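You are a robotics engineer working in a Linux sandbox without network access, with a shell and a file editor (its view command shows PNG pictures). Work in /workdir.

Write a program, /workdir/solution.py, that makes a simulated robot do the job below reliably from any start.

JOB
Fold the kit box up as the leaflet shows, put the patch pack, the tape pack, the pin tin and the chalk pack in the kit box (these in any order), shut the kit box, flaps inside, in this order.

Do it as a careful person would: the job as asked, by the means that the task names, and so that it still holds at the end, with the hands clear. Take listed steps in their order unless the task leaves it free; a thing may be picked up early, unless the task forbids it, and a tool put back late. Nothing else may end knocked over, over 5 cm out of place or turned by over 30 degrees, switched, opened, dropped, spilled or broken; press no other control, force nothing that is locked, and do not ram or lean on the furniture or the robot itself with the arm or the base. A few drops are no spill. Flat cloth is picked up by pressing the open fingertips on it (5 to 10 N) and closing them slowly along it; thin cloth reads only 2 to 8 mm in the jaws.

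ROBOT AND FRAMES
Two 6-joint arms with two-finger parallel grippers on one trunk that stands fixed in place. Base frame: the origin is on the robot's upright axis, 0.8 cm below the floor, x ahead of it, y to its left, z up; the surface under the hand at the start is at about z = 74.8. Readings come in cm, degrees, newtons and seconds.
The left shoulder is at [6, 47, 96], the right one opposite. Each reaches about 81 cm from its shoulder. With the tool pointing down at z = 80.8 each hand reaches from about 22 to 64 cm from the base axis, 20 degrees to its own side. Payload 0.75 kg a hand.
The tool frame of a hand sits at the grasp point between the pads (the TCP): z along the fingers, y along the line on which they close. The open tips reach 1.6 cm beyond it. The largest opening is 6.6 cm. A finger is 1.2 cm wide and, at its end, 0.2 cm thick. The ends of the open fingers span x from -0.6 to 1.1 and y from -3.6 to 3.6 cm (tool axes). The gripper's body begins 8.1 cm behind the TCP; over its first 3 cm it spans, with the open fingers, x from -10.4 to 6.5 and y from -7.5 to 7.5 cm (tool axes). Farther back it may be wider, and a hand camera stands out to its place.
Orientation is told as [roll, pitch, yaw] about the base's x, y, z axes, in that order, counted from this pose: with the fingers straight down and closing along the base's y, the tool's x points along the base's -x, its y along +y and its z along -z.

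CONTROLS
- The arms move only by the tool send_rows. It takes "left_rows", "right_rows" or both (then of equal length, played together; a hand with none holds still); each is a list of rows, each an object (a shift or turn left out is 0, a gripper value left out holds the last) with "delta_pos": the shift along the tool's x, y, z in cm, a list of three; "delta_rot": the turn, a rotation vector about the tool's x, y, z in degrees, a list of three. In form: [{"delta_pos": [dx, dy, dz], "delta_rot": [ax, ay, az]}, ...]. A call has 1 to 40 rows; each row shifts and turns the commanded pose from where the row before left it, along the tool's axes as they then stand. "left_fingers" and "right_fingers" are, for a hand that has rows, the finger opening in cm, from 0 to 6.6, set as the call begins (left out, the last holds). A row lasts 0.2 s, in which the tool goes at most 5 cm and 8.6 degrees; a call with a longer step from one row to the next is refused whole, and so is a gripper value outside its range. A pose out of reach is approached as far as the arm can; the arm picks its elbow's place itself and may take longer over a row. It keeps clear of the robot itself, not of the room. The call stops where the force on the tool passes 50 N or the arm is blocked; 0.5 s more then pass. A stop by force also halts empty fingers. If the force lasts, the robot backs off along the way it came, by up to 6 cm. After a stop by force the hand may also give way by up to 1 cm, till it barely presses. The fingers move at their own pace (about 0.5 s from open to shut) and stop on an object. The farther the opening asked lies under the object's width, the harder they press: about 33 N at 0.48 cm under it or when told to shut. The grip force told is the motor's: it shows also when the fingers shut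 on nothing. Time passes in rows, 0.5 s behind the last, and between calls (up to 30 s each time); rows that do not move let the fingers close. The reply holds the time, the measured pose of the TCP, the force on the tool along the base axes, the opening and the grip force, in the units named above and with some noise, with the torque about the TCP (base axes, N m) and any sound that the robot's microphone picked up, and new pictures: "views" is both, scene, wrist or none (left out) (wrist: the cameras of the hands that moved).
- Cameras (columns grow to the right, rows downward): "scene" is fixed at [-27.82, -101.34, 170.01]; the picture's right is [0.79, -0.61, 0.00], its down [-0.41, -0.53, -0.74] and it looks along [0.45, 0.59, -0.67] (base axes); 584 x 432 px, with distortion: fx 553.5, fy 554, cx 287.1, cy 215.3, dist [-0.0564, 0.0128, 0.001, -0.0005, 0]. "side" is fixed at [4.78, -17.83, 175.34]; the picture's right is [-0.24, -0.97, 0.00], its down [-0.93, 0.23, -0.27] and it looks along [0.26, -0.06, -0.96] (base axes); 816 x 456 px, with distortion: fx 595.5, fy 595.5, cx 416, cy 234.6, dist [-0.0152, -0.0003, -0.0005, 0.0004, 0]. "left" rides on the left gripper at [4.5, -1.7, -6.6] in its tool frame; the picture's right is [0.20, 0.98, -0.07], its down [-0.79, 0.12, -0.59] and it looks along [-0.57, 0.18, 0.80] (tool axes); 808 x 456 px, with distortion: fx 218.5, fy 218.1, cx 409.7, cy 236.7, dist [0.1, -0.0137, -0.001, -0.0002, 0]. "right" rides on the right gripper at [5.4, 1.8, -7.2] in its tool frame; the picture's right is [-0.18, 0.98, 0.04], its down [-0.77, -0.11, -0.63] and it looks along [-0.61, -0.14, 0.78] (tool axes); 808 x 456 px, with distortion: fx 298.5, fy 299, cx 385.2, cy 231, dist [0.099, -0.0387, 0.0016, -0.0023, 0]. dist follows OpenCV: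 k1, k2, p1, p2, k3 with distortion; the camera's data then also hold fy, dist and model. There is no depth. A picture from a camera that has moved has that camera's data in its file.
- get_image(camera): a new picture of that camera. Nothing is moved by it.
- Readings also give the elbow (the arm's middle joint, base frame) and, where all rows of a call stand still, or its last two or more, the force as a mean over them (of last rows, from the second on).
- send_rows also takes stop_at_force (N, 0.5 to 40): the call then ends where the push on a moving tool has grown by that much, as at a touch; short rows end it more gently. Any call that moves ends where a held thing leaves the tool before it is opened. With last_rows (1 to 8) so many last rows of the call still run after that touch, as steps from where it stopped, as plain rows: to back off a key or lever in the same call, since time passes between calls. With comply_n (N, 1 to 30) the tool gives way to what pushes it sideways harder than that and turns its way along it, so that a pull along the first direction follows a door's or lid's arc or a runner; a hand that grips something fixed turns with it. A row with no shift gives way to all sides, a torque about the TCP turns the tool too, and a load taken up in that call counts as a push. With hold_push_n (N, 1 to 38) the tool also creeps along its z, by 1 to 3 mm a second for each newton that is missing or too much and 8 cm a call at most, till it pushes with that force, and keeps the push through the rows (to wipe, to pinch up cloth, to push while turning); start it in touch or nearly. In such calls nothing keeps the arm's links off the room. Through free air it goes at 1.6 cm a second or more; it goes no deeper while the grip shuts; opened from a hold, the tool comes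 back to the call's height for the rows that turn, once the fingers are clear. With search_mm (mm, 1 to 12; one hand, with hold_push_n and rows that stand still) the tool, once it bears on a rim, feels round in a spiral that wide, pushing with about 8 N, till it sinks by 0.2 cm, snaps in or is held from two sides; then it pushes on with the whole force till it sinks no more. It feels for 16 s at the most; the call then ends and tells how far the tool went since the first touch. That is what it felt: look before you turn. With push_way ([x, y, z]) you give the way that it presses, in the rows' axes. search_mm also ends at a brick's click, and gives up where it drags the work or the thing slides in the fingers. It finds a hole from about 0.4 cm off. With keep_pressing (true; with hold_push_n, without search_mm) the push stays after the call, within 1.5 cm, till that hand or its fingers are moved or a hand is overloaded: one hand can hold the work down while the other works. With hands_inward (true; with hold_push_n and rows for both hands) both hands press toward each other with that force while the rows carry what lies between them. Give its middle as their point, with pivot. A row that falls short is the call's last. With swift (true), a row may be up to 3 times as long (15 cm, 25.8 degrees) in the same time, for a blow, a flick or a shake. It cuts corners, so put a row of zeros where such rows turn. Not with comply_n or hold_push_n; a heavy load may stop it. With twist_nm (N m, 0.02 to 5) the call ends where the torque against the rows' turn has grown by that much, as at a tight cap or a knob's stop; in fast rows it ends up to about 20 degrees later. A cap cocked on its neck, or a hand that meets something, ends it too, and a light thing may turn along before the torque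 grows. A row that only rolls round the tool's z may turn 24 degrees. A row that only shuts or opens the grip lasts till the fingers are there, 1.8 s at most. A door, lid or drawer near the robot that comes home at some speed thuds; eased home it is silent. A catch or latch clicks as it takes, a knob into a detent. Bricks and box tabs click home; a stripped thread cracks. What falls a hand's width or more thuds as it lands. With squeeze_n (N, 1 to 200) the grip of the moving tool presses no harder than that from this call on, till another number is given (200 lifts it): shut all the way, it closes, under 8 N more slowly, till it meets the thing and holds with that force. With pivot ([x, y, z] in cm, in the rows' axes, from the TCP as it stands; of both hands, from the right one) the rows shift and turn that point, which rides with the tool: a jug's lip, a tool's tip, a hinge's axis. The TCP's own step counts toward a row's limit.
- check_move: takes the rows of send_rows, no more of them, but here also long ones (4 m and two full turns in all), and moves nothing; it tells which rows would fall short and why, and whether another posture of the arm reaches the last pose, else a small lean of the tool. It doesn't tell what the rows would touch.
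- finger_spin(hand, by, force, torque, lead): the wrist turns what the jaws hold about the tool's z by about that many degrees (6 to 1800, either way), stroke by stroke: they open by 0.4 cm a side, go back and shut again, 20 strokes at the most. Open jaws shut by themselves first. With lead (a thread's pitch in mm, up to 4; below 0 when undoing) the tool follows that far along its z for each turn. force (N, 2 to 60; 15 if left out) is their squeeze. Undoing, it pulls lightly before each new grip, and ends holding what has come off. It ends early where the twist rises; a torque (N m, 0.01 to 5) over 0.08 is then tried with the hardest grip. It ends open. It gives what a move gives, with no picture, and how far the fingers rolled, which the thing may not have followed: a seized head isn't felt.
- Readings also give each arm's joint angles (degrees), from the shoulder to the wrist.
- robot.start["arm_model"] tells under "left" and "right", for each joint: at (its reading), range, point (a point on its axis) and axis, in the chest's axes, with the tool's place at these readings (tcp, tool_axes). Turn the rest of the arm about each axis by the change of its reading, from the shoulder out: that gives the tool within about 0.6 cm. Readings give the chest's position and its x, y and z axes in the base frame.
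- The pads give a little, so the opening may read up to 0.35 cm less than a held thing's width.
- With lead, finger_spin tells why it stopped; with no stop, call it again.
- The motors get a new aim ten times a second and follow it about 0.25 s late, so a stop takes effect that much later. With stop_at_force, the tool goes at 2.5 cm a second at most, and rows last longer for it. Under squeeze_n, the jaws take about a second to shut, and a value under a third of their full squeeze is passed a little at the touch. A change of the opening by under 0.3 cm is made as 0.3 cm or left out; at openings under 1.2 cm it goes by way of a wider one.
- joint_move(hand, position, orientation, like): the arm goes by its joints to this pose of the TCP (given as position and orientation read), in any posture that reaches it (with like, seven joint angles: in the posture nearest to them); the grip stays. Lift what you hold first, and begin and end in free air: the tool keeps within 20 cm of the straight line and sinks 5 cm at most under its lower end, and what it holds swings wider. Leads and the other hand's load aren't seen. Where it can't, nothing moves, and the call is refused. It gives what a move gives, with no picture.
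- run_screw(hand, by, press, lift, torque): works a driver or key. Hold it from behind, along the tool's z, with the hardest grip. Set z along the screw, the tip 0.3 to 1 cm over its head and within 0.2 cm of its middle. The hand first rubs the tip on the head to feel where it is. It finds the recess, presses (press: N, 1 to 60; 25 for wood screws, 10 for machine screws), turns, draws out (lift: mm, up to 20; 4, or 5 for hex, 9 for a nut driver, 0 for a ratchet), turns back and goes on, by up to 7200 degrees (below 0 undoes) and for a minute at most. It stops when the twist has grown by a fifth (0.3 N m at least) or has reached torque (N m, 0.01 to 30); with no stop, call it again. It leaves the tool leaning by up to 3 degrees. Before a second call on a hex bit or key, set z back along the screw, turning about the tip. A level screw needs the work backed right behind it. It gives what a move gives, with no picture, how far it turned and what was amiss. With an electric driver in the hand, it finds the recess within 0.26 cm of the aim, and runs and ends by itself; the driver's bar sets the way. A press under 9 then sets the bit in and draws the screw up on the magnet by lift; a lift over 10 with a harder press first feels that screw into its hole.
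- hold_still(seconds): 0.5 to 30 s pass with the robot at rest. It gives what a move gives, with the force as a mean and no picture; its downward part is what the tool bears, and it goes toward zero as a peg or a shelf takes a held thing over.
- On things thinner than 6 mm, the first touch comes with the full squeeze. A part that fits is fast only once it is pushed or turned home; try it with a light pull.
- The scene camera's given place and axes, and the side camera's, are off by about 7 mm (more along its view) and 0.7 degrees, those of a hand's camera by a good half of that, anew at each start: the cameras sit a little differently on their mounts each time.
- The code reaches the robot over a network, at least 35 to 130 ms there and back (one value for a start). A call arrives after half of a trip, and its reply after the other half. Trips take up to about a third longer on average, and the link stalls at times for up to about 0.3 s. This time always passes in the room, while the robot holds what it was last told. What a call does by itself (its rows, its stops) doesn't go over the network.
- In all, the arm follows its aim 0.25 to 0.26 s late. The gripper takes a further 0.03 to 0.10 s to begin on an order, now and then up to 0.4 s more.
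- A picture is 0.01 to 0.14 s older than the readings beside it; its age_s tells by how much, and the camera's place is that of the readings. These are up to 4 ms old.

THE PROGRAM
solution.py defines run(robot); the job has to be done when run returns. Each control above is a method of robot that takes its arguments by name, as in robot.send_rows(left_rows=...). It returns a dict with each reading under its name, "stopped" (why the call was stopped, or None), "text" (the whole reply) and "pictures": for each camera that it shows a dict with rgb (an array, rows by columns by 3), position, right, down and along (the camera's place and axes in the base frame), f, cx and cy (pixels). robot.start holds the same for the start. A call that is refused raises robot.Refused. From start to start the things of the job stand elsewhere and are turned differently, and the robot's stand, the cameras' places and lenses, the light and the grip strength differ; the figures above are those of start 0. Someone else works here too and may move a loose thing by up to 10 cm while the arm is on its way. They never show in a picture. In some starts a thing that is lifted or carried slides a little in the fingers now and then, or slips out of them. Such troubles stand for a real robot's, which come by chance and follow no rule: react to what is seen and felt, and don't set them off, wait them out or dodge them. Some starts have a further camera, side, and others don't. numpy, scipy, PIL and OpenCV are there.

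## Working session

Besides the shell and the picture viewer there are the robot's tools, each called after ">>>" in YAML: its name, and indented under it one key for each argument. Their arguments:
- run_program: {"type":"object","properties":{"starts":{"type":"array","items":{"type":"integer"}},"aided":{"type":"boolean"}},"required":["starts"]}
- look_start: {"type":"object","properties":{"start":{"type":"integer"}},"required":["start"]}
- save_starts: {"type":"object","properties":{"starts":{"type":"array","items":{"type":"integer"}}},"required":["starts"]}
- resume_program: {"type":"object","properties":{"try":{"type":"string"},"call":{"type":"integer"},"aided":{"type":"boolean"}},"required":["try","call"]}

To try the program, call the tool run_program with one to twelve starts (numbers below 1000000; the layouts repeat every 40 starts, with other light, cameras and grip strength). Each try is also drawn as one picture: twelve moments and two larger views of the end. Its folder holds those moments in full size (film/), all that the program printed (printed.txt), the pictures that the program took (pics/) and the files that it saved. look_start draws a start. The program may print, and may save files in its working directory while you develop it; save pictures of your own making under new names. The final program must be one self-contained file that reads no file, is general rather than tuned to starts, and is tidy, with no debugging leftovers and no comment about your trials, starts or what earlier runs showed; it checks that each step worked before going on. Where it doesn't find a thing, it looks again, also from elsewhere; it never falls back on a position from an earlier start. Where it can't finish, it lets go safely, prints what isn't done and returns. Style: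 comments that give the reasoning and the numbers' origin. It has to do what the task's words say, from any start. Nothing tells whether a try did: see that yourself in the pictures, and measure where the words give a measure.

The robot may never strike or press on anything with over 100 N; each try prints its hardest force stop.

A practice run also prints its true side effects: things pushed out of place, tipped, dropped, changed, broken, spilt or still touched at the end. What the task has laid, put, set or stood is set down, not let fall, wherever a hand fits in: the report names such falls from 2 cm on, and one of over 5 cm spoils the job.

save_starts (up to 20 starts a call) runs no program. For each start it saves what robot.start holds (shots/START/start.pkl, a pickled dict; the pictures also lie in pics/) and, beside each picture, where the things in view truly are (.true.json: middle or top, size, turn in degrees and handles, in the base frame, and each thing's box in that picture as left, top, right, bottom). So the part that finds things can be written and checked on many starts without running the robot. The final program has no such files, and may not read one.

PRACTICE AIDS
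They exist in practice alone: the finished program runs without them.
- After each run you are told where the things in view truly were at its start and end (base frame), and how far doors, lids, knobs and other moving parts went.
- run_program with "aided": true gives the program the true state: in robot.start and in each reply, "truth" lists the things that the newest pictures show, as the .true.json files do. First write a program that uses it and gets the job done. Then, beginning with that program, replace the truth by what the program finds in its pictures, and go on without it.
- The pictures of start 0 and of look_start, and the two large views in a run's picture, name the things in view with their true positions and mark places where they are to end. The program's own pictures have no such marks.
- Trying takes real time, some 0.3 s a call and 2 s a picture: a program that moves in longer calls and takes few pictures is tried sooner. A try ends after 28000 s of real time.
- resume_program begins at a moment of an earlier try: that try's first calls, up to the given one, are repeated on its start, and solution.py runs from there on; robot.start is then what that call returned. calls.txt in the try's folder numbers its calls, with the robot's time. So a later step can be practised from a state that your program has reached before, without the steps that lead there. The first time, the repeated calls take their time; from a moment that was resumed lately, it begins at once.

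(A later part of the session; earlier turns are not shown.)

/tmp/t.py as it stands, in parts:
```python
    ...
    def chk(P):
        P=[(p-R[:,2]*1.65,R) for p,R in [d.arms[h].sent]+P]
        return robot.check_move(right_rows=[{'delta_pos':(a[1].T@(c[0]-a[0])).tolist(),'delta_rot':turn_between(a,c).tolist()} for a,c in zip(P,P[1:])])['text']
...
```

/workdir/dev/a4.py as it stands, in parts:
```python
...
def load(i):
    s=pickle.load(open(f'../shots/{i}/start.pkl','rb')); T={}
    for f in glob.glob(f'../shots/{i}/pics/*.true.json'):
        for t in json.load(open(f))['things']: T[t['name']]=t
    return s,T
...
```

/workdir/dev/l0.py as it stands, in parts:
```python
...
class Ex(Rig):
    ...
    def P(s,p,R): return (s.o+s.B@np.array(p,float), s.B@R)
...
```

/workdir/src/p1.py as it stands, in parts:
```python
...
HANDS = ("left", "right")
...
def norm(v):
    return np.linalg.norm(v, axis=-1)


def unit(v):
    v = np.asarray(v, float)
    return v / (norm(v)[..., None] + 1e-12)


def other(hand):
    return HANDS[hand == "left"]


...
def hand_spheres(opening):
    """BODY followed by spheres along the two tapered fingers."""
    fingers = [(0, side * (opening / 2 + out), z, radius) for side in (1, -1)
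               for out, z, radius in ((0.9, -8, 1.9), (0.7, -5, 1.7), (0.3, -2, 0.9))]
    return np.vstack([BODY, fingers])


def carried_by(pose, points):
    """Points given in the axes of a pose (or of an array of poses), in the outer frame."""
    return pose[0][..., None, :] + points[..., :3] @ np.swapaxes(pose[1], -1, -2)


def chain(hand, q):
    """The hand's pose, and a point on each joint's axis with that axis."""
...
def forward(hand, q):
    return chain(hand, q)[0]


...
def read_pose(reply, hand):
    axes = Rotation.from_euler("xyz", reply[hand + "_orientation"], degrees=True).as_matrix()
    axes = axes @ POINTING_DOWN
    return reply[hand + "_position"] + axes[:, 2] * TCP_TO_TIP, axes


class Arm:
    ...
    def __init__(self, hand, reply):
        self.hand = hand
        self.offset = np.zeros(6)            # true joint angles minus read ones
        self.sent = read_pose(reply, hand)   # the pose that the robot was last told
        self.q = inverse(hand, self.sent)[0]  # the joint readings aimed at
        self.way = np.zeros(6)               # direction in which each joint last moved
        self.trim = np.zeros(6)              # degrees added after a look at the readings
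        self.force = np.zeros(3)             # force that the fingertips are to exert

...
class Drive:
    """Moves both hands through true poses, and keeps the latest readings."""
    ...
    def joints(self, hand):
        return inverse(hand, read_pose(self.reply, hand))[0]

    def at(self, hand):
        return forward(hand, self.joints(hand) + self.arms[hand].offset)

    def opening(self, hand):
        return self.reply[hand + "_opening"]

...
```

```bash
cd /workdir; cat > /tmp/c2.py <<'E'
import pickle,re,numpy as np
exec(open('src/p1.py').read())
L=pickle.load(open('runs/043_start21/chk.pkl','rb'))
D=[]
for o,z,yaw,tilt,R,t in L:
    m=re.search(r'\(row (\d+): the arm would meet',t)
    if not m: continue
    x=34-0.5*(int(m.group(1))-1)+0.25
    S=hand_spheres(o); S=np.vstack([S,[(0,o/2,0,0.3),(0,-o/2,0,0.3)]])
    D.append((o,z,yaw,tilt,carried_by((np.array([x,-15,z]),R),S),S[:,3]))
def dist(p,P,r):
    xe,z0,z1=p
    dx=np.maximum(P[:,0]-xe,0); dz=np.maximum(np.maximum(z0-P[:,2],P[:,2]-z1),0)
    d=np.hypot(dx,dz)-r; return d.min(),d.argmin()
from scipy.optimize import least_squares
r=least_squares(lambda p:[dist(p[:3],d[4],d[5])[0]-p[3] for d in D],[16,78,82,1],loss='soft_l1',f_scale=0.3)
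print(r.x)
for d in D: print(d[:4],np.round(dist(r.x[:3],d[4],d[5]),1))
L=pickle.load(open('runs/043_start21/chk2.pkl','rb'))
for lp,R,t in L:
    m=re.search(r'\(row (\d+): the arm would meet',t)
    y=-24+0.5*(int(m.group(1))-1)-0.25 if m else -4.5
    S=hand_spheres(6.6); A=carried_by(lp,S); B=carried_by((np.array([30,y,95]),R),S)
    G=norm(A[:,None]-B)-S[:,3][:,None]-S[:,3]
    print(bool(m),y,round(G.min(),1),np.unravel_index(G.argmin(),G.shape))
E
python3 /tmp/c2.py
```

```text
[19.25000045 74.69469882 88.11337587 -1.70166293]
(6.6, 70, 0, 0) [-1.5  6. ]
(6.6, 70, 90, 0) [-1.7  0. ]
(6.6, 70, 160, 0) [-1.6  4. ]
(6.6, 70, 90, 25) [-1.7 12. ]
(6.6, 70, 0, 25) [-1.5  6. ]
(6.6, 70, 90, -25) [-2.  0.]
(6.6, 70, 45, 0) [-1.6  0. ]
(6.6, 74, 0, 0) [-1.5  6. ]
(6.6, 74, 90, 0) [-1.7  0. ]
(6.6, 74, 160, 0) [-2.9  4. ]
(6.6, 74, 90, 25) [-1.7 12. ]
(6.6, 74, 0, 25) [-1.9  8. ]
(6.6, 74, 90, -25) [-2.  0.]
(6.6, 74, 45, 0) [-1.6  0. ]
(6.6, 77, 0, 0) [-1.6  8. ]
(6.6, 77, 90, 0) [-1.9 11. ]
(6.6, 77, 160, 0) [-1.5  0. ]
(6.6, 77, 90, 25) [-1.7 12. ]
(6.6, 77, 0, 25) [-1.5  6. ]
(6.6, 77, 90, -25) [-2.2  0. ]
(6.6, 77, 45, 0) [-1.5  6. ]
(6.6, 81, 0, 0) [-1.7 12. ]
(6.6, 81, 90, 0) [-1.7 12. ]
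(6.6, 81, 160, 0) [-1.7 12. ]
(6.6, 81, 90, 25) [-1.7 12. ]
(6.6, 81, 0, 25) [-0.9 13. ]
(6.6, 81, 90, -25) [-1.9 11. ]
(6.6, 81, 45, 0) [-1.7 12. ]
(6.6, 84, 90, -25) [-1.7 12. ]
(0, 70, 0, 0) [-1.5  6. ]
(0, 70, 90, 0) [-1.7  0. ]
(0, 70, 160, 0) [-1.6  4. ]
(0, 70, 90, 25) [-1.3  0. ]
(0, 70, 0, 25) [-1.5  6. ]
(0, 70, 90, -25) [-2.  0.]
(0, 70, 45, 0) [-1.6  0. ]
(0, 74, 0, 0) [-1.5  6. ]
(0, 74, 90, 0) [-1.7  0. ]
(0, 74, 160, 0) [-2.9  4. ]
(0, 74, 90, 25) [-2.2  0. ]
(0, 74, 0, 25) [-1.9  8. ]
(0, 74, 90, -25) [-2.  0.]
(0, 74, 45, 0) [-1.6  0. ]
(0, 77, 0, 0) [-1.6  8. ]
(0, 77, 90, 0) [-1.8  0. ]
(0, 77, 160, 0) [-1.8  0. ]
(0, 77, 90, 25) [-1.7 12. ]
(0, 77, 0, 25) [-1.5  6. ]
(0, 77, 90, -25) [-2.2  0. ]
(0, 77, 45, 0) [-1.8  0. ]
(0, 81, 0, 0) [-1.7 12. ]
(0, 81, 90, 0) [-1.7 12. ]
(0, 81, 160, 0) [-1.7 12. ]
(0, 81, 90, 25) [-1.7 12. ]
(0, 81, 0, 25) [-0.9 13. ]
(0, 81, 90, -25) [-1.9 11. ]
(0, 81, 45, 0) [-1.7 12. ]
True -5.75 -4.5 (np.int64(3), np.int64(0))
True -9.25 -4.1 (np.int64(3), np.int64(4))
True -5.75 -3.5 (np.int64(1), np.int64(8))
False -4.5 -2.0 (np.int64(1), np.int64(8))
False -4.5 -0.9 (np.int64(1), np.int64(2))
False -4.5 -2.0 (np.int64(1), np.int64(0))
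True -12.25 -3.4 (np.int64(4), np.int64(0))
True -12.25 -4.4 (np.int64(5), np.int64(4))
True -12.25 -1.9 (np.int64(4), np.int64(8))
True -6.25 -3.4 (np.int64(4), np.int64(8))
True -6.25 -2.7 (np.int64(4), np.int64(2))
True -4.75 -3.9 (np.int64(4), np.int64(0))
True -6.25 -2.7 (np.int64(8), np.int64(0))
True -9.25 -2.9 (np.int64(3), np.int64(4))
True -6.25 -1.1 (np.int64(7), np.int64(7))
False -4.5 -1.7 (np.int64(7), np.int64(7))
False -4.5 -1.3 (np.int64(7), np.int64(11))
False -4.5 -1.2 (np.int64(7), np.int64(11))
```

```bash
cd /workdir; cat dev/vis0.py dev/cam0.py dev/a7.py dev/a8.py dev/mont.py; ls runs | tr '\n' ' '; python3 dev/mont.py 2 808 start0/pics/000_left.png start0/pics/000_right.png start0/pics/000_side.png start0/pics/000_scene.png
```

```text
from scipy.optimize import least_squares
def grav(h,q):
    p,R,P,A=fk(h,q,True)
    ms=[(1,0.8,0.3*P[1]+0.7*P[2]),(2,0.75,0.4*P[2]+0.6*P[3]),(5,0.75,P[3]+R[:,2]*8.0-R[:,0]*1.0)]
    return np.array([sum(m*9.81*np.cross((x-P[j])/100,[0,0,-1])@A[j] for k,m,x in ms if k>=j) for j in range(6)])
HALF=[(3.1,19.2),(3.2,19.5),(6.3,19.5),(6.4,19.2),(8.05,19.2),(8.4,14.15),(8.4,13.5),(8.7,13.5),(8.7,7.9),(8.95,7.9),(8.95,13.8),(12.7,13.8),(13.75,11.9),(13.75,7.85),(13.95,7.85),(13.95,-7.85),(13.75,-7.85),(13.75,-11.9),(12.7,-13.8),(8.95,-13.8),(8.95,-7.9),(8.55,-7.9),(8.55,-13.5),(8.2,-13.5),(8.2,-14.1),(9.0,-14.4),(10.2,-15.4),(11.5,-17.1),(12.6,-19.0),(12.6,-26.4),(8.2,-28.1),(8.2,-28.8),(7.6,-28.8),(6.5,-33.3)]
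def outline(step=0.5):
    loops=[HALF+[(-x,y) for x,y in HALF[::-1]]]+[[(a,7.25),(b,7.25),(b,7.7),(a,7.7)] for a,b in ((2.95,6.6),(-6.6,-2.95))]
    P=[];N=[];I=[];k=0
    for L in loops:
        L=np.array(L)
        for a,b in zip(L,np.roll(L,-1,0)):
            l=np.linalg.norm(b-a); n=int((l-0.3)/step+0.5); t=(b-a)/l
            for s in (np.arange(n)+0.5)/max(n,1): P.append(np.r_[a+t*(0.15+s*(l-0.3)),0.3]); N.append([-t[1],t[0],0]); I.append(k)
            k+=1
    return np.array(P),np.array(N),np.array(I)
def samp(im,uv): return cv2.remap(im,uv[...,0].astype(np.float32),uv[...,1].astype(np.float32),cv2.INTER_LINEAR,borderMode=cv2.BORDER_REPLICATE)
def find_edges(c,img,bad,P,N,pose,rng):
    T=np.cross(N,[0,0,1.]); uv=project(c,P,pose); t=project(c,P+T*0.05,pose)-uv; n=np.c_[t[:,1],-t[:,0]]; n/=np.linalg.norm(n,axis=1)[:,None]+1e-9
    n*=np.sign(np.sum(n*(project(c,P+N*0.05,pose)-uv),1))[:,None]
    s=np.arange(-rng-1,rng+1.01,0.5); L=samp(img,uv[:,None]+n[:,None]*s[None,:,None]); g=L[:,:-4]-L[:,4:]; s=s[2:-2]
    k=np.clip((g*(1-0.4*(s/rng)**2)).argmax(1),1,len(s)-2); i=np.arange(len(k)); a,b,d=g[i,k-1],g[i,k],g[i,k+1]
    off=s[k]+0.25*np.clip((a-d)/np.minimum(a-2*b+d,-1e-6),-2,2); m=uv+n*off[:,None]; H,W=img.shape
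    ok=(b>0.12*L.max(1))&(m[:,0]>3)&(m[:,0]<W-4)&(m[:,1]>3)&(m[:,1]<H-4)&(samp(bad,m[:,None])[:,0]==0)&(np.abs(off)<rng-0.5)
    return ok,m,n
def camR(c): return np.c_[c['right'],c['down'],c['along']]
def project(c,P,pose=None):
    p,R=pose if pose is not None else (np.asarray(c['position']),camR(c))
    X=(np.asarray(P,float)-p)@R; z=np.maximum(X[...,2],1e-3); x=X[...,0]/z; y=X[...,1]/z
    k1,k2,p1,p2,k3=c['dist']; r2=x*x+y*y; s=1+r2*(k1+r2*(k2+r2*k3))
    u=x*s+2*p1*x*y+p2*(r2+2*x*x); v=y*s+p1*(r2+2*y*y)+2*p2*x*y
    ok=(X[...,2]>0.5)&(1+r2*(3*k1+r2*(5*k2+7*r2*k3))>0.3)&(r2<6)
    return np.where(ok[...,None],np.stack([c['f']*u+c['cx'],c['fy']*v+c['cy']],-1),-1e4)
from l0 import *
import sys
P0,N0,I0=outline()
ALL={}
for st in (21,23,35):
  L=pickle.load(open(f'../runs/005_start{st}/log.pkl','rb'))
  for h in SH:
    V=[r for c,r in L if h in r['pictures']]; o,B=[x for x in (truth_box(r['truth']) for r in V) if x][0]
    P=o+P0@B.T; N=N0@B.T
    mx=np.max([cv2.GaussianBlur(r['pictures'][h]['rgb'],(0,0),1).max(2) for r in V],0); bad=cv2.dilate((mx<100).astype(np.uint8),np.ones((9,9)))
    out=[];ims=[]
    for r in V:
        c=r['pictures'][h]; img=cv2.GaussianBlur(c['rgb'][...,0].astype(np.float32),(0,0),0.7)
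        p,R=np.array(r[h+'_position']),rpy2R(r[h+'_orientation'])
        def pose(x): dR=Rot.from_rotvec(np.radians(x[3:])).as_matrix(); return p+x[:3]+dR@(c['position']-p),dR@camR(c)
        x=np.zeros(6)
        for rg in (40,30,20,12,8,5,3,3):
            ok,m,n=find_edges(c,img,bad,P,N,pose(x),rg)
            s=least_squares(lambda x:np.r_[np.sum((project(c,P[ok],pose(x))-m[ok])*n[ok],1),x*[3,3,3,.4,.4,.4]*rg/8],x,loss='cauchy',f_scale=rg/5); x=s.x
        sd=np.sqrt(np.diag(np.linalg.inv(s.jac.T@s.jac)))
        q=ik(h,p,R,joints(h,r)); H=Rz(q[0]).T
        if st==21: print(h[0],np.degrees(q).astype(int),ok.sum(),'%.2f'%np.median(np.abs(s.fun)),H@x[:3],H@x[3:],sd[[0,3]])
        out.append(dict(c={k:v for k,v in c.items()},q=q,p=p,R=R,ok=ok,m=m,n=n,o=o,B=B,x=x,bad=bad))
        im=c['rgb'][...,::-1].copy()
        for u,k in zip(project(c,P,pose(x)),ok): cv2.circle(im,tuple(np.round(u).astype(int)),2,(255,0,0) if k else (0,0,255),-1)
        ims.append(im)
    ALL[st,h]=out
pickle.dump(ALL,open('cal.pkl','wb'))
from l0 import *
import sys
P0,N0,I0=outline(); ALL=pickle.load(open('cal.pkl','rb'))
def rv(x): return cv2.Rodrigues(np.radians(x))[0]
for (st,h),V in ALL.items():
    for v in V: v['g']=grav(h,v['q'])
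    mp=np.mean([v['R'].T@(v['c']['position']-v['p']) for v in V],0); mR=Rot.from_matrix([v['R'].T@camR(v['c']) for v in V]).mean().as_matrix()
    for v in V: v['mp'],v['mR']=mp,mR
def campose(h,v,x):
    p,R=fk(h,v['q']+np.radians(x[:6]+x[6:12]*v['g']+x[21:27]*np.tanh(v['g']/0.03))); p=p+x[18:21]
    return p+R@(v['mp']+x[12:15]),R@rv(x[15:18])@v['mR']
def res(st,X):
    out=[]
    for k,h in enumerate(SH):
        for v in ALL[st,h]:
            P=v['o']+X[54:57]+P0[v['ok']]@(v['B']@Rz(np.radians(X[57]))).T
            out.append(np.sum((project(v['c'],P,campose(h,v,X[k*27:k*27+27]))-v['m'][v['ok']])*v['n'][v['ok']],1))
    return out
E={}
for name,sd in (('off+cam',[3]*6+[1e-3]*6+[.4]*3+[.5]*3+[1e-3]*9),('+flex',[3]*6+[.5,.5,.5,3,3,3]+[.4]*3+[.5]*3+[1e-3]*9),('+base',[3]*6+[.5,.5,.5,3,3,3]+[.4]*3+[.5]*3+[1]*3+[1e-3]*6),('+lash',[3]*6+[.5,.5,.5,3,3,3]+[.4]*3+[.5]*3+[1e-3]*3+[.5]*6)):
  sd=np.array(sd*2+[.05,.05,.05,.3]); print(name)
  for st in (21,23,35):
    X=np.zeros(58)
    for loss,fs in (('soft_l1',3),('cauchy',1)): X=least_squares(lambda X:np.r_[np.concatenate(res(st,X)),X/sd*np.where(sd<0.01,1,1)],X,loss=lambda z:(lambda t,n:np.where(np.arange(len(z))<len(z)-58,[2*(t**.5-1),t**-.5,-.5*t**-1.5],[z,z*0+1,z*0]))(1+z,0),f_scale=fs/2,max_nfev=15).x
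    r=res(st,X); print(st,'med',np.array([np.median(np.abs(np.concatenate(r[k*14:k*14+14]))) for k in (0,1)]),X[54:])
    for k in (0,1): x=X[k*27:k*27+27]; print('  ',x[:6],x[7:11],x[12:15],x[15:18],x[18:21] if name=='+base' else x[24:27] if name=='+lash' else '')
import sys,glob
from PIL import Image, ImageDraw
def mont(files,out,cols=2,w=800):
    ims=[Image.open(f).convert('RGB') for f in files]
    h=int(w*ims[0].size[1]/ims[0].size[0])
    M=Image.new('RGB',(w*cols,h*((len(ims)+cols-1)//cols)))
    for j,(im,f) in enumerate(zip(ims,files)):
        s=min(w/im.size[0],h/im.size[1]); im=im.resize((int(im.size[0]*s),int(im.size[1]*s)),Image.LANCZOS)
        ImageDraw.Draw(im).text((3,3),f.split('/')[-1],fill=(255,255,0))
        M.paste(im,((j%cols)*w,(j//cols)*h))
    M.save(out)
if __name__=='__main__':
    mont(sys.argv[3:],'/workdir/pics/m.png',int(sys.argv[1]),int(sys.argv[2]))
003_start1 004_start21 005_start21 005_start23 005_start35 006_start21 007_start21 008_start21 009_start21 010_start21 011_start21 012_start21 013_start21 014_start21 015_start21 016_start21 017_start21 018_start21 019_start21 020_start21 021_start21 022_start21 023_start21 024_start21 025_start21 026_start21 027_start21 028_start21 029_start21 030_start21 031_start21 032_start21 033_start21 034_start21 035_start21 036_start21 037_start21 038_start21 039_start21 040_start21 041_start21 042_start21 043_start21 
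```

View /workdir/pics/m.png

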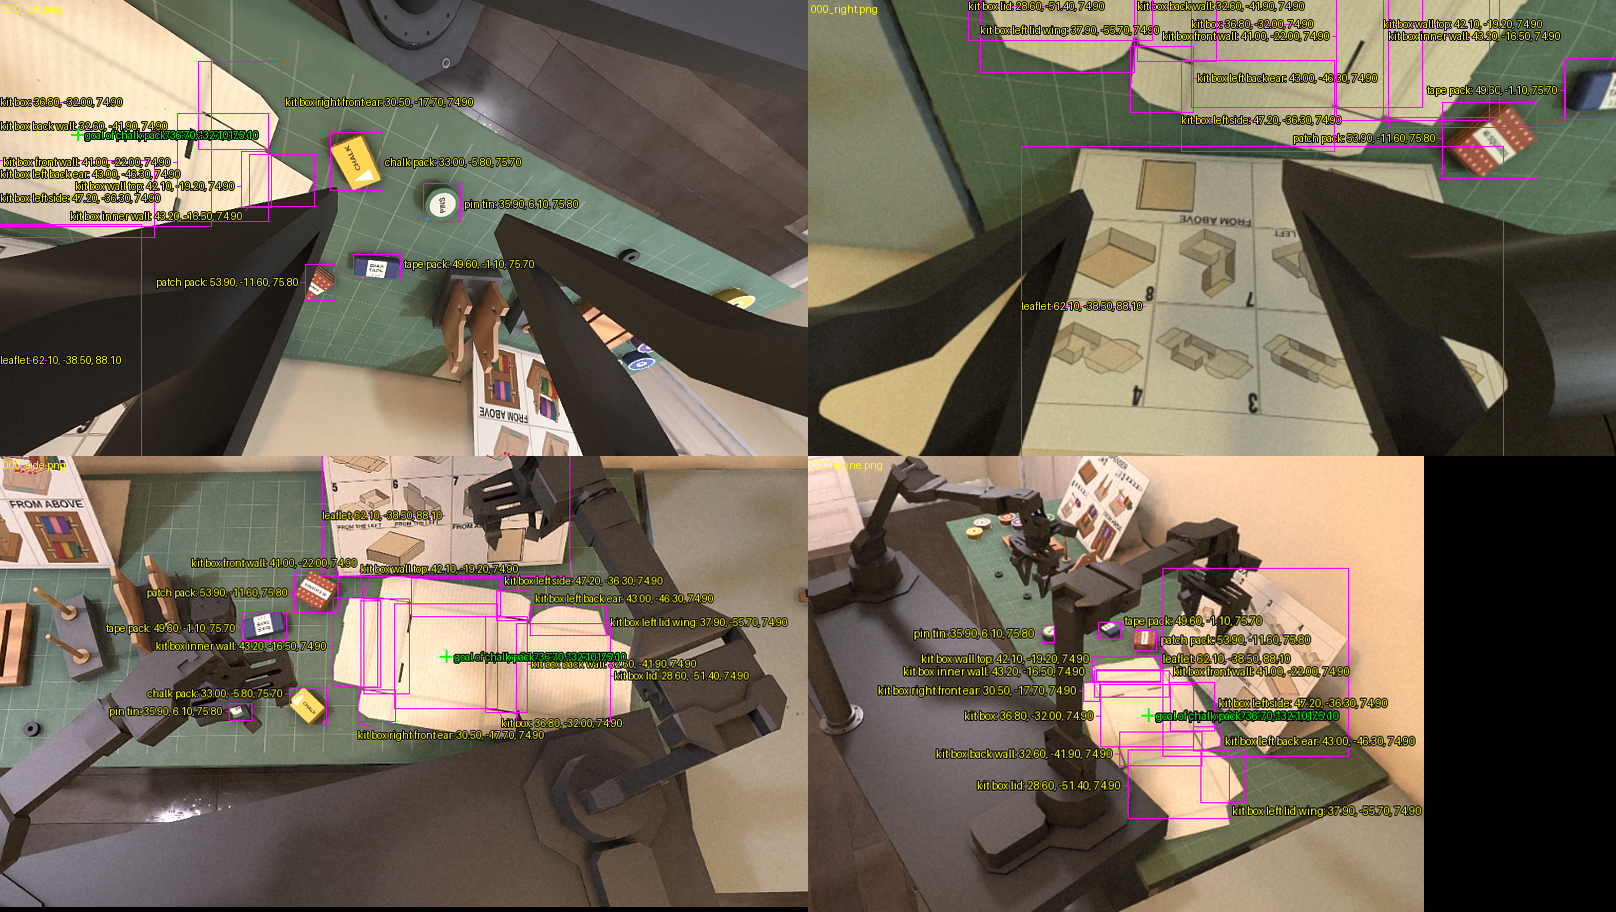

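```bash
cd /workdir; ls runs/04[12]*/pics/*left.png runs/03[3]*/pics/*{left,right}.png runs/026*/pics/*left.png | tr '\n' ' '; cat dev/e3.py | head -30; python3 dev/mont.py 3 640 $(ls runs/042*/pics/*left.png | tail -2) $(ls runs/041*/pics/*left.png | tail -2) $(ls runs/026*/pics/*left.png | tail -5) 
```

```text
runs/026_start21/pics/292_left.png runs/026_start21/pics/307_left.png runs/026_start21/pics/326_left.png runs/026_start21/pics/344_left.png runs/026_start21/pics/348_left.png runs/033_start21/pics/385_left.png runs/033_start21/pics/409_left.png runs/033_start21/pics/415_right.png runs/041_start21/pics/632_left.png runs/041_start21/pics/686_left.png runs/042_start21/pics/690_left.png runs/042_start21/pics/693_left.png runs/042_start21/pics/715_left.png def run(robot):
    b=Bot(robot); rng=np.random.default_rng(0)
    o,B=truth_box(robot.start['truth'])
    def rp(h):
        s=1 if h=='left' else -1
        return (np.array([rng.uniform(28,44),s*rng.uniform(16,30),rng.uniform(90,98)]), rot([0,0,1],-s*rng.uniform(0,70))@rot([0,1,0],-rng.uniform(-5,40))@rot([0,0,1],rng.uniform(-40,40))@R_DOWN)
    for i in range(14):
        b.move(left=rp('left'),right=rp('right'),still=2)
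        for k in range(4):
            g={}
            for h in ('left','right'):
                q=ik(h,*b.cmd[h],joints(h,b.last)); g[h]=fk(h,q+np.radians(rng.normal(0,1,6)*[1,1,1,2,2,2]))
            b.move(**g,still=0 if k%2 else 3,n=2)
    for h,oth in (('left','right'),('right','left')):
        s=1 if h=='left' else -1
        b.move(**{oth:([30,-s*40,100],R_DOWN)})
        for i in range(14):
            hd=np.degrees(np.arctan2(o[1]-SH[h][1],o[0]-6))
            while True:
                R=rot([0,0,1],hd)@rot([1,0,0],rng.uniform(-20,20))@rot([0,1,0],-rng.uniform(-5,40))@rot([0,0,1],-130+20*i)@R_DOWN
                p=o+B@[rng.uniform(-5,5),rng.uniform(-2,10),rng.uniform(6,16)]-unit(R[:,0]*[1,1,0])*rng.uniform(2,7)
                if np.linalg.norm(p-R[:,2]*L3-SH[h])<57: break
            b.move(**{h:(p,R)},views='wrist',still=1)
    b.save()
```

View /workdir/pics/m.png

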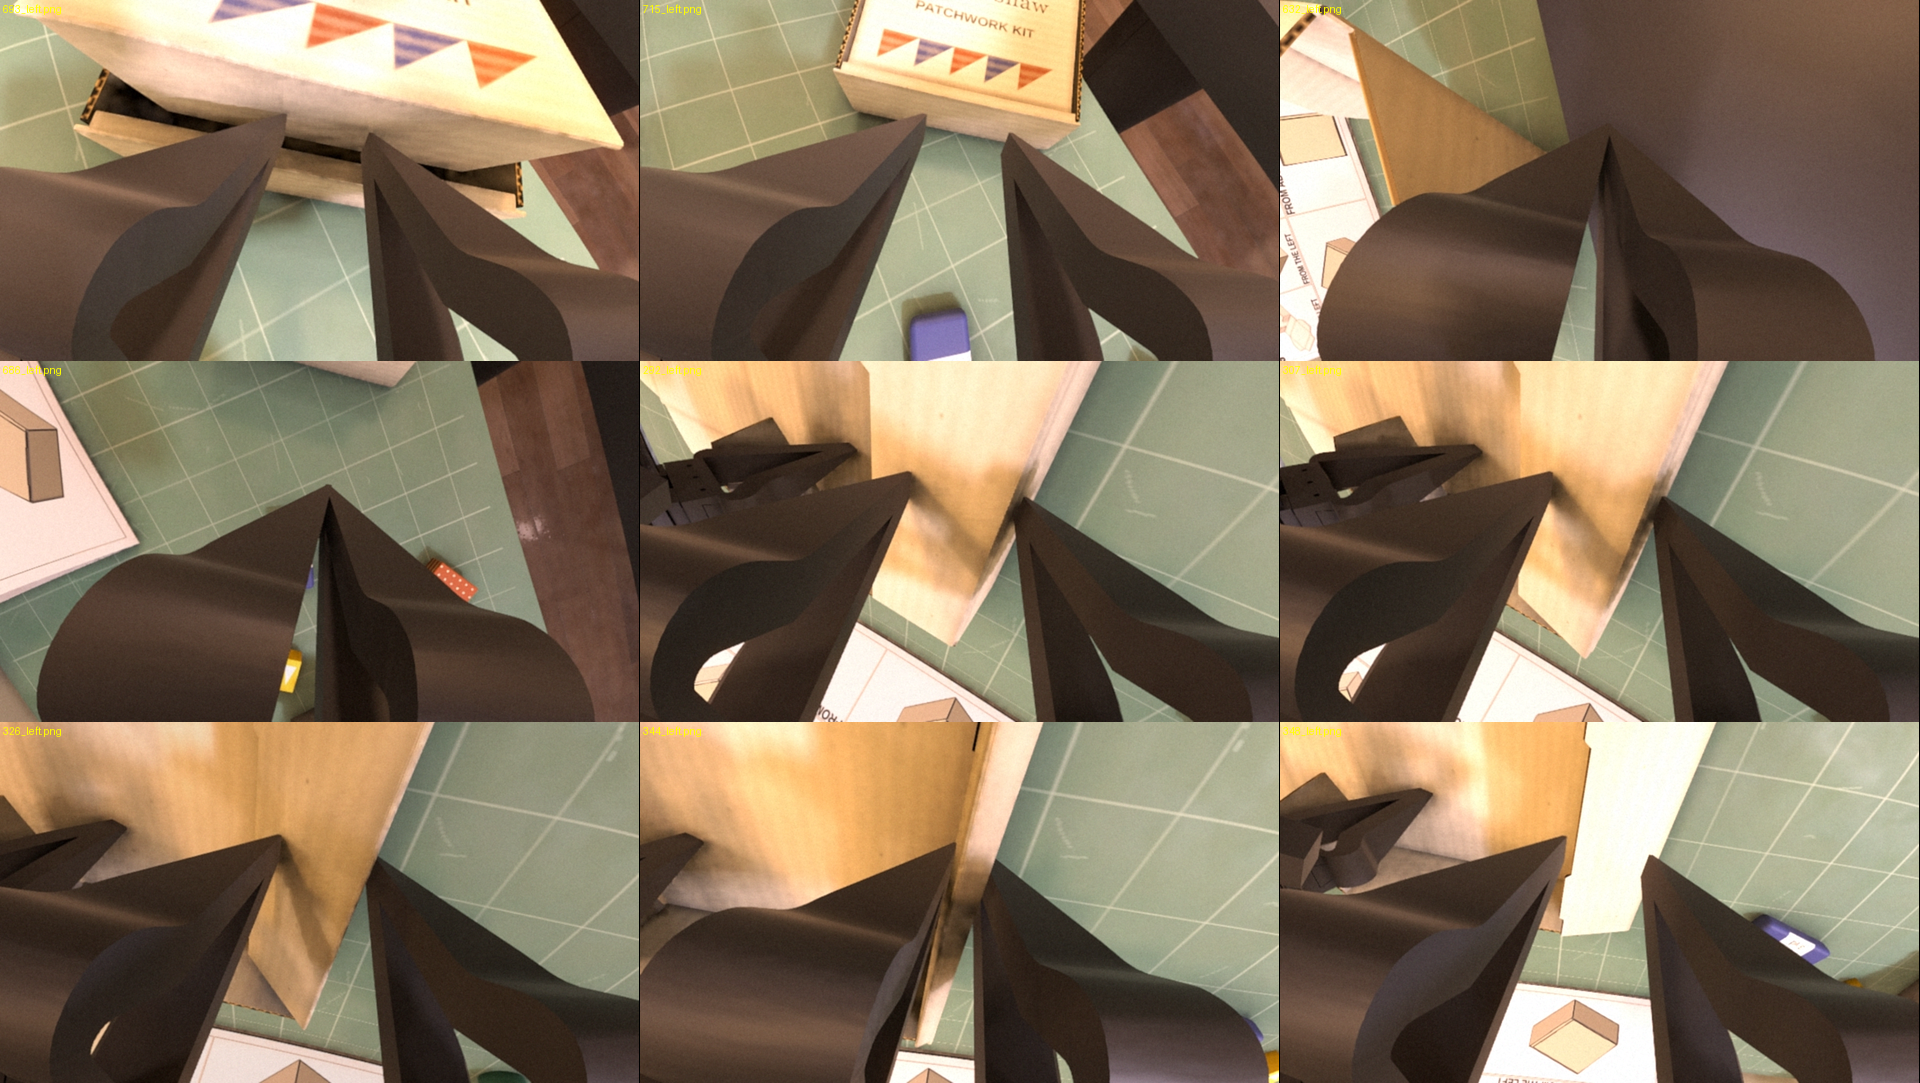

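```bash
cd /workdir; cat dev/a4.py | head -20; cat > /tmp/c3.py <<'E'
import pickle,json,glob,numpy as np
for i in range(40):
    S=pickle.load(open(f'shots/{i}/start.pkl','rb'))
    T={}
    for f in glob.glob(f'shots/{i}/pics/*.true.json'):
        for t in json.load(open(f)): T[t['name']]=t
    if i==0: print(T['kit box'],T['kit box lid'],T['leaflet'],T['pin tin'],T['tape pack'],list(T),list(S),list(S['pictures']['left']),sep='\n')
    if i<14: print(i,T['kit box'].get('size'),[ (S['pictures'][h]['rgb'].shape[:2],round(S['pictures'][h]['f']),S['pictures'][h]['dist'][:2]) for h in ('left','right')],S['left_position'],S['right_position'])
E
python3 /tmp/c3.py; ls runs/005_start21 runs/005_start21/pics | head -20; ls -la --time-style=full-iso runs/005_*/log.pkl; df -h /workdir | tail -1; free -g
```

```text
from l0 import *
import json,glob
def load(i):
    s=pickle.load(open(f'../shots/{i}/start.pkl','rb')); T={}
    for f in glob.glob(f'../shots/{i}/pics/*.true.json'):
        for t in json.load(open(f))['things']: T[t['name']]=t
    return s,T
if __name__=='__main__':
    S=10
    Y,X=np.meshgrid(np.arange(-36*S,22*S+1)/S,np.arange(-16*S,16*S+1)/S)
    ims=[]
    for i in range(40):
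        s,T=load(i); o,B=truth_box(T.values()); c=s['pictures']['side']
        print(i,[(k[:2],v['model'][0],int(v['f']),v['dist'][:2].tolist()) for k,v in s['pictures'].items() if k in('left','right') or v['model']!='radial']) if i<12 or any(v['model']!='radial' for v in s['pictures'].values()) else 0
        uv=project(c,o+np.stack([X,Y,X*0+0.3],-1)@B.T).astype(np.float32)
        ims.append(cv2.remap(c['rgb'],uv[...,0],uv[...,1],cv2.INTER_CUBIC))
    ref=ims[1][...,0].astype(np.float32); out=[];Ws=[]
    for im in ims:
        g=im[...,0].astype(np.float32)
        try:
runs/005_start21:
calls.txt
film
film.png
log.pkl
pics
printed.txt
solution.py

runs/005_start21/pics:
000_left.json
000_left.png
000_right.json
000_right.png
000_scene.json
000_scene.png
000_side.json
000_side.png
091_left.json
091_left.png
-rw-r--r-- 1 agent agent 31480268 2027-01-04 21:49:13.139961316 +0000 runs/005_start21/log.pkl
-rw-r--r-- 1 agent agent 31481235 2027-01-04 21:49:15.063961408 +0000 runs/005_start23/log.pkl
-rw-r--r-- 1 agent agent 31481100 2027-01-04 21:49:14.695961390 +0000 runs/005_start35/log.pkl
/dev/vda        252G  2.7G   79G   4% /
               total        used        free      shared  buff/cache   available
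Mem:               3           0           3           0           0           3
Swap:              0           0           0Traceback (most recent call last):
  File "/tmp/c3.py", line 6, in <module>
    for t in json.load(open(f)): T[t['name']]=t
                                   ~^^^^^^^^
TypeError: string indices must be integers, not 'str'
```

```bash
cd /workdir; sed -i "s/in json.load(open(f)):/in json.load(open(f))['things']:/" /tmp/c3.py; cat >> /tmp/c3.py <<'E'
    if i==0: M=set();P=[]
    M|={S['pictures'][h].get('model') for h in ('left','right')}; P.append(S['left_position']+S['right_position']+list(T['kit box'].get('size') or [0,0,0]))
print(M,np.min(P,0),np.max(P,0))
E
python3 /tmp/c3.py; grep -n "def truth_box" -A12 dev/l0.py;  grep -n "def angles" -A8 dev/l0.py
```

```text
{'name': 'kit box', 'centre': [36.8, -32.0, 74.9], 'size': [17.3, 16.3, 0.3], 'yaw': 157.0, 'tilt': 0, 'foot_top_z': [74.8, 75.1], 'box': [-50, -23, 211, 226]}
{'name': 'kit box lid', 'centre': [28.6, -51.4, 74.9], 'moves': 'turns', 'axis': [-0.92, 0.39, 0.0], 'pivot': [31.6, -44.4, 74.9], 'now': 0.0, 'shut_open': [90.0, 0.0]}
{'name': 'leaflet', 'centre': [62.1, -38.5, 88.1], 'size': [42.0, 19.3, 26.5], 'yaw': -100.0, 'tilt': 0, 'foot_top_z': [74.8, 101.3], 'box': [-49, 224, 141, 493]}
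{'name': 'pin tin', 'centre': [35.9, 6.1, 75.8], 'size': [5.0, 5.0, 2.1], 'yaw': -159.0, 'tilt': 0, 'foot_top_z': [74.8, 76.9], 'box': [423, 183, 460, 221]}
{'name': 'tape pack', 'centre': [49.6, -1.1, 75.7], 'size': [7.5, 3.7, 1.8], 'yaw': 91.0, 'tilt': 0, 'foot_top_z': [74.8, 76.6], 'box': [353, 254, 400, 279]}
['kit box', 'patch pack', 'kit box inside', 'tape pack', 'pin tin', 'chalk pack', 'leaflet', 'kit box right front ear', 'kit box left back ear', 'kit box left side', 'kit box back wall', 'kit box inner wall', 'kit box left lid wing', 'kit box wall top', 'kit box lid', 'kit box front wall']
['stopped', 'text', 't', 'left_position', 'left_orientation', 'left_wrist_force', 'left_moment', 'left_opening', 'left_gripper_force', 'left_joint angles', 'left_elbow', 'right_position', 'right_orientation', 'right_wrist_force', 'right_moment', 'right_opening', 'right_gripper_force', 'right_joint angles', 'right_elbow', 'chest position', 'chest axes', 'pictures', 'arm_model']
['position', 'right', 'down', 'along', 'f', 'cx', 'cy', 'fy', 'dist', 'model', 'age_s', 'rgb']
0 [17.3, 16.3, 0.3] [((456, 808), 218, array([ 0.1   , -0.0137])), ((456, 808), 298, array([ 0.099 , -0.0387]))] [28.7, -1.3, 97.59] [42.35, -41.79, 103.44]
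1 [17.3, 16.3, 0.3] [((456, 808), 265, array([ 0.0834, -0.0276])), ((456, 808), 280, array([ 0.0417, -0.0186]))] [28.32, 5.45, 104.74] [44.84, -29.23, 97.64]
2 [17.3, 16.3, 0.3] [((456, 808), 264, array([ 0.0581, -0.0134])), ((456, 808), 323, array([ 0.0672, -0.0386]))] [33.77, 10.07, 99.97] [36.47, -20.3, 104.17]
3 [17.3, 16.3, 0.3] [((456, 808), 241, array([ 0.1   , -0.0253])), ((456, 808), 254, array([ 0.0618, -0.0196]))] [37.97, 17.25, 98.47] [31.58, -15.63, 107.16]
4 [17.3, 16.3, 0.3] [((456, 808), 244, array([ 0.0527, -0.0156])), ((456, 808), 225, array([ 0.1   , -0.0171]))] [32.32, 14.2, 104.75] [33.2, -11.73, 104.74]
5 [17.3, 16.3, 0.3] [((456, 808), 253, array([0.0732, 0.0074])), ((456, 808), 225, array([ 0.0473, -0.0059]))] [34.28, 23.97, 102.0] [33.36, -11.3, 105.01]
6 [17.3, 16.3, 0.3] [((456, 808), 217, array([ 0.1   , -0.0139])), ((456, 808), 278, array([ 0.0642, -0.0261]))] [34.87, 4.88, 100.32] [31.28, -32.8, 102.66]
7 [17.3, 16.3, 0.3] [((456, 808), 222, array([ 0.1  , -0.018])), ((456, 808), 259, array([ 0.0931, -0.0286]))] [37.07, 29.86, 107.56] [34.96, -4.1, 102.05]
8 [17.3, 16.3, 0.3] [((456, 808), 225, array([ 0.1   , -0.0198])), ((456, 808), 233, array([ 0.0512, -0.0053]))] [32.3, 14.24, 104.87] [33.84, -9.6, 102.35]
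9 [17.3, 16.3, 0.3] [((456, 808), 258, array([ 0.0833, -0.0253])), ((456, 808), 242, array([ 0.0549, -0.0125]))] [36.11, 21.0, 103.93] [37.71, -17.54, 97.71]
10 [17.3, 16.3, 0.3] [((456, 808), 216, array([ 0.0606, -0.0064])), ((456, 808), 254, array([ 0.1  , -0.025]))] [36.3, 20.52, 97.74] [27.68, -7.96, 104.31]
11 [17.3, 16.3, 0.3] [((456, 808), 334, array([ 0.0606, -0.0376])), ((456, 808), 228, array([ 0.0578, -0.0119]))] [34.28, 8.04, 103.3] [41.36, -31.29, 104.06]
12 [17.3, 16.3, 0.3] [((456, 808), 257, array([ 0.0393, -0.0119])), ((456, 808), 220, array([ 0.0997, -0.0201]))] [32.8, 13.04, 102.93] [35.14, -22.58, 107.77]
13 [17.3, 16.3, 0.3] [((456, 808), 272, array([ 0.0972, -0.0324])), ((456, 808), 273, array([ 0.0957, -0.0332]))] [18.81, 46.99, 91.4] [18.76, -47.01, 91.37]
{'radial'} [ 18.81  -1.3   91.4   18.76 -47.01  91.37  17.3   16.3    0.3 ] [ 41.29  46.99 107.56  44.84  -4.1  107.77  17.3   16.3    0.3 ]
49:def truth_box(tr):
50-    T={t['name']:t for t in tr}
51-    if 'kit box' not in T: return None
52-    b=T['kit box']; return np.array([b['centre'][0],b['centre'][1],b['foot_top_z'][0]]), rot([0,0,1],b['yaw']-180)
53-def angles(r):
54-    tr=r['truth']; tr=tr['things'] if isinstance(tr,dict) else tr
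55-    o=[]
56-    for t in sorted(tr,key=lambda t:t['name']):
57-        if t['name']=='kit box': o.append('box %s y%s t%s'%(t['centre'],t['yaw'],t['tilt']))
58-        elif 'now' in t and t['name'].startswith('kit box'): o.append(''.join(w[0] for w in t['name'][8:].split())+'=%.0f'%t['now'])
59-    return ' '.join(o)
60-def frame(z,y):
61-    z=unit(z); y=np.array(y,float); y=unit(y-z*(y@z)); return np.c_[np.cross(y,z),y,z]
53:def angles(r):
54-    tr=r['truth']; tr=tr['things'] if isinstance(tr,dict) else tr
55-    o=[]
56-    for t in sorted(tr,key=lambda t:t['name']):
57-        if t['name']=='kit box': o.append('box %s y%s t%s'%(t['centre'],t['yaw'],t['tilt']))
58-        elif 'now' in t and t['name'].startswith('kit box'): o.append(''.join(w[0] for w in t['name'][8:].split())+'=%.0f'%t['now'])
59-    return ' '.join(o)
60-def frame(z,y):
61-    z=unit(z); y=np.array(y,float); y=unit(y-z*(y@z)); return np.c_[np.cross(y,z),y,z]
```

```bash
cd /workdir; cat > src/p3.py <<'E'
# ---------------------------------------------------------------- pictures

def arm_spheres(hand, q, opening):
    """Centres and radii of spheres that cover the hand and the forearm."""
    pose, points, _ = chain(hand, q)
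    spheres = hand_spheres(opening)
    forearm = np.linspace(points[2], points[3], 7)[:-1]
    return np.vstack([carried_by(pose, spheres), forearm]), np.append(spheres[:, 3], [3.5] * 6)


def camera_mount(reply, hand):
    """The hand camera's pose in the hand's axes, as the robot tells it."""
    picture = reply["pictures"][hand]
    point, axes = read_pose(reply, hand)
    camera_axes = np.column_stack([picture["right"], picture["down"], picture["along"]])
    return (picture["position"] - point) @ axes, Rotation.from_matrix(axes.T @ camera_axes).as_matrix()


def sample(image, pixels):
    """Values of an image at an array of pixel positions (0 outside)."""
    flat = np.asarray(pixels, np.float32).reshape(len(pixels), -1, 2)
    values = cv2.remap(image, flat, None, cv2.INTER_LINEAR) if len(flat) else np.zeros(0)
    return values.reshape(pixels.shape[:-1] + image.shape[2:])


class View:
    """A hand camera's picture, freed of its lens distortion."""

    def __init__(self, drive, hand):
        picture = drive.reply["pictures"][hand]
        self.arm, self.q = drive.arms[hand], drive.joints(hand)
        self.focal = np.array([picture["f"], picture.get("fy", picture["f"])])
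        self.centre = np.array([picture["cx"], picture["cy"]])
        lens = np.array([[self.focal[0], 0, self.centre[0]], [0, self.focal[1], self.centre[1]], [0, 0, 1]])
        distortion = np.asarray(picture.get("dist", np.zeros(5)), float)
        rgb = np.asarray(picture["rgb"], np.uint8)
        self.rgb = cv2.undistort(rgb, lens, distortion)
        framed = cv2.undistort(np.full(rgb.shape[:2], 255, np.uint8), lens, distortion) == 255
        self.clear = ndimage.binary_erosion(framed & ~self.hidden(drive), iterations=2).astype(np.uint8)

    def pose(self):
        point, axes = forward(self.arm.hand, self.q + self.arm.offset)
        return point + axes @ self.arm.mount[0], axes @ self.arm.mount[1]

    def pixels(self, points):
        eye, axes = self.pose()
        local = (points - eye) @ axes
        return self.centre + self.focal * local[..., :2] / np.maximum(local[..., 2:], 0.1)

    def rays(self, pixels):
        across = (pixels - self.centre) / self.focal
        return unit(np.concatenate([across, np.ones_like(across[..., :1])], axis=-1)) @ self.pose()[1].T

    def hidden(self, drive):
        """The pixels that this hand's own fingers or the other arm may cover."""
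        hand, second = self.arm.hand, drive.arms[other(self.arm.hand)]
        centres, radii = arm_spheres(second.hand, second.q + second.offset, drive.opening(second.hand))
        fingers = np.vstack([np.linspace((0, side * drive.opening(hand) / 2, 0, 0.9),
                                         (0, side * (drive.opening(hand) / 2 + 0.9), -8, 2.5), 16)
                             for side in (1, -1)])
        centres = np.vstack([centres, carried_by(drive.at(hand), fingers)]) - self.pose()[0]
        radii = np.append(radii + 1.5, fingers[:, 3])
        rows, columns = self.rgb.shape[:2]
        rays = self.rays(np.dstack(np.meshgrid(np.arange(2, columns, 4), np.arange(2, rows, 4))))
        covered = (rays @ centres.T > np.sqrt(np.maximum(norm(centres) ** 2 - radii ** 2, 0))).any(axis=-1)
        return cv2.resize(covered.astype(np.uint8), (columns, rows)) > 0


E
python3 - <<'E'
import re
s=open('/workdir/src/p1.py').read()
s=s.replace("""        self.offset = np.zeros(6)            # true joint angles minus read ones
""","""        self.offset = np.zeros(6)            # true joint angles minus read ones
        self.mount = camera_mount(reply, hand)
""")
open('/workdir/src/p1.py','w').write(s)
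E
cat > /tmp/c4.py <<'E'
import pickle,types
for p in '123': exec(open(f'/workdir/src/p{p}.py').read())
ims=[]
for i in (0,4,11,13,21,30):
    S=pickle.load(open(f'/workdir/shots/{i}/start.pkl','rb'))
    d=Drive(types.SimpleNamespace(start=S))
    for h in HANDS:
        v=View(d,h); im=v.rgb.copy(); e=cv2.morphologyEx(v.clear,cv2.MORPH_GRADIENT,np.ones((3,3)))>0; im[e]=(255,0,255); ims.append(cv2.resize(im,(480,271)))
        print(i,np.degrees(d.arms[h].q).round(),S[h+'_orientation'],d.arms[h].mount[0].round(1))
cv2.imwrite('/workdir/pics/m.png',np.vstack([np.hstack(ims[k:k+4]) for k in (0,4,8)])[...,::-1])
E
python3 /tmp/c4.py
```

```text
0 [-65.  40.  46.  -0.  96. -65.] [0.9, 0.5, -0.3] [ 4.5 -1.7 -8.2]
0 [ 8.  2. 92. -0. 86.  8.] [-0.2, 0.7, 0.1] [ 5.4  1.7 -8.7]
4 [-51.  13.  76.   0.  92. -51.] [0.7, 0.5, -0.3] [ 5.  -1.6 -8.9]
4 [52. 18. 68.  0. 95. 52.] [-0.7, 0.6, 0.3] [ 4.9  1.3 -8.4]
11 [-54.  26.  58.  -0.  97. -54.] [0.7, 0.7, -0.3] [ 4.9 -1.4 -8.8]
11 [24.  6. 86.  0. 89. 24.] [-0.3, 0.8, 0.1] [ 5.2  0.7 -8.2]
13 [  0. -52. 158.  -0.  63.   0.] [-0.1, -11.2, 0.1] [ 5.2 -1.7 -8.3]
13 [ -0. -52. 158.   0.  63.  -0.] [0.1, -11.0, -0.1] [ 5.2  1.3 -8.5]
21 [-41.  11.  90.  -0.  80. -41.] [0.6, 0.7, -0.2] [ 5.4 -1.  -8.3]
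21 [55. 30. 59.  0. 92. 55.] [-0.7, 0.6, 0.3] [ 5.2  1.2 -8.4]
30 [-52.  15.  82.   0.  84. -51.] [0.8, 0.6, -0.2] [ 5.5 -1.3 -8.6]
30 [51. 11. 82.  0. 87. 51.] [-0.7, 0.6, 0.2] [ 5.3  0.8 -8.3]
```

View /workdir/pics/m.png

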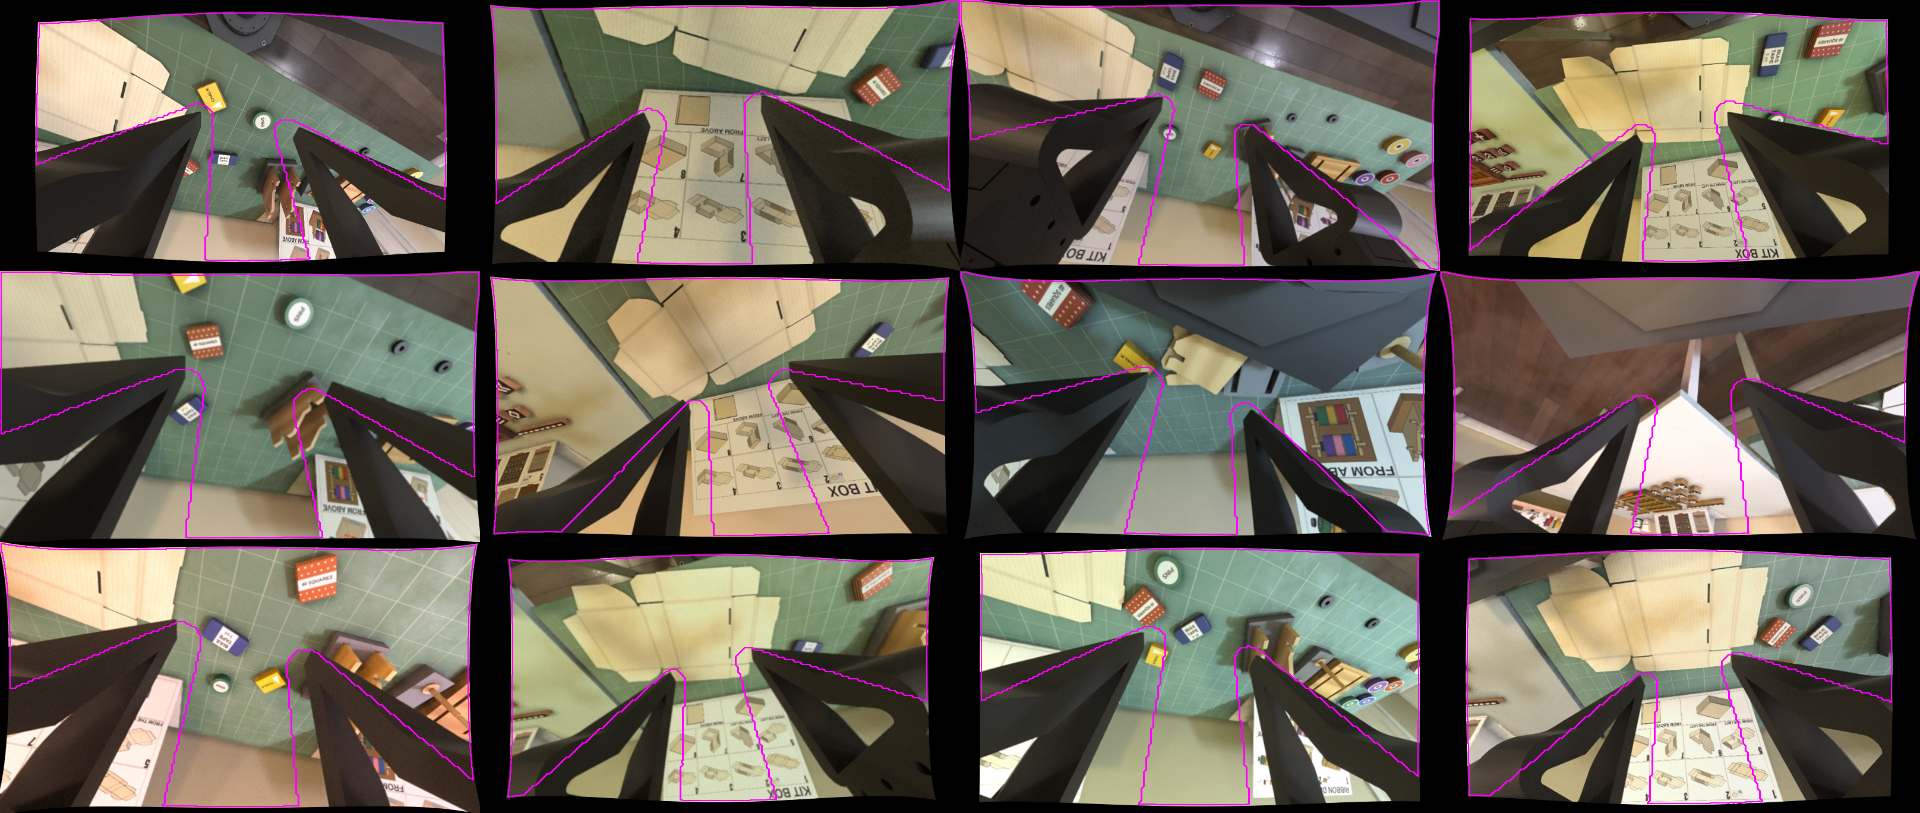

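```bash
cd /workdir; python3 - <<'E'
s=open('/workdir/src/p3.py').read()
a=s.index("        fingers = np.vstack([np.linspace((0, side"); b=s.index("        centres = np.vstack([centres, carried_by")
s=s[:a]+"""        half = drive.opening(hand) / 2
        fingers = np.vstack([np.linspace((0.3, side * (half + 0.2), 0, 1.0), (x, side * (half + 1.7), -8, 2.3), 16)
                             for side, x in product((1, -1), (1.8, -1.5))])
"""+s[b:]
open('/workdir/src/p3.py','w').write(s)
E
python3 /tmp/c4.py >/dev/null
```

```text
(no output)
```

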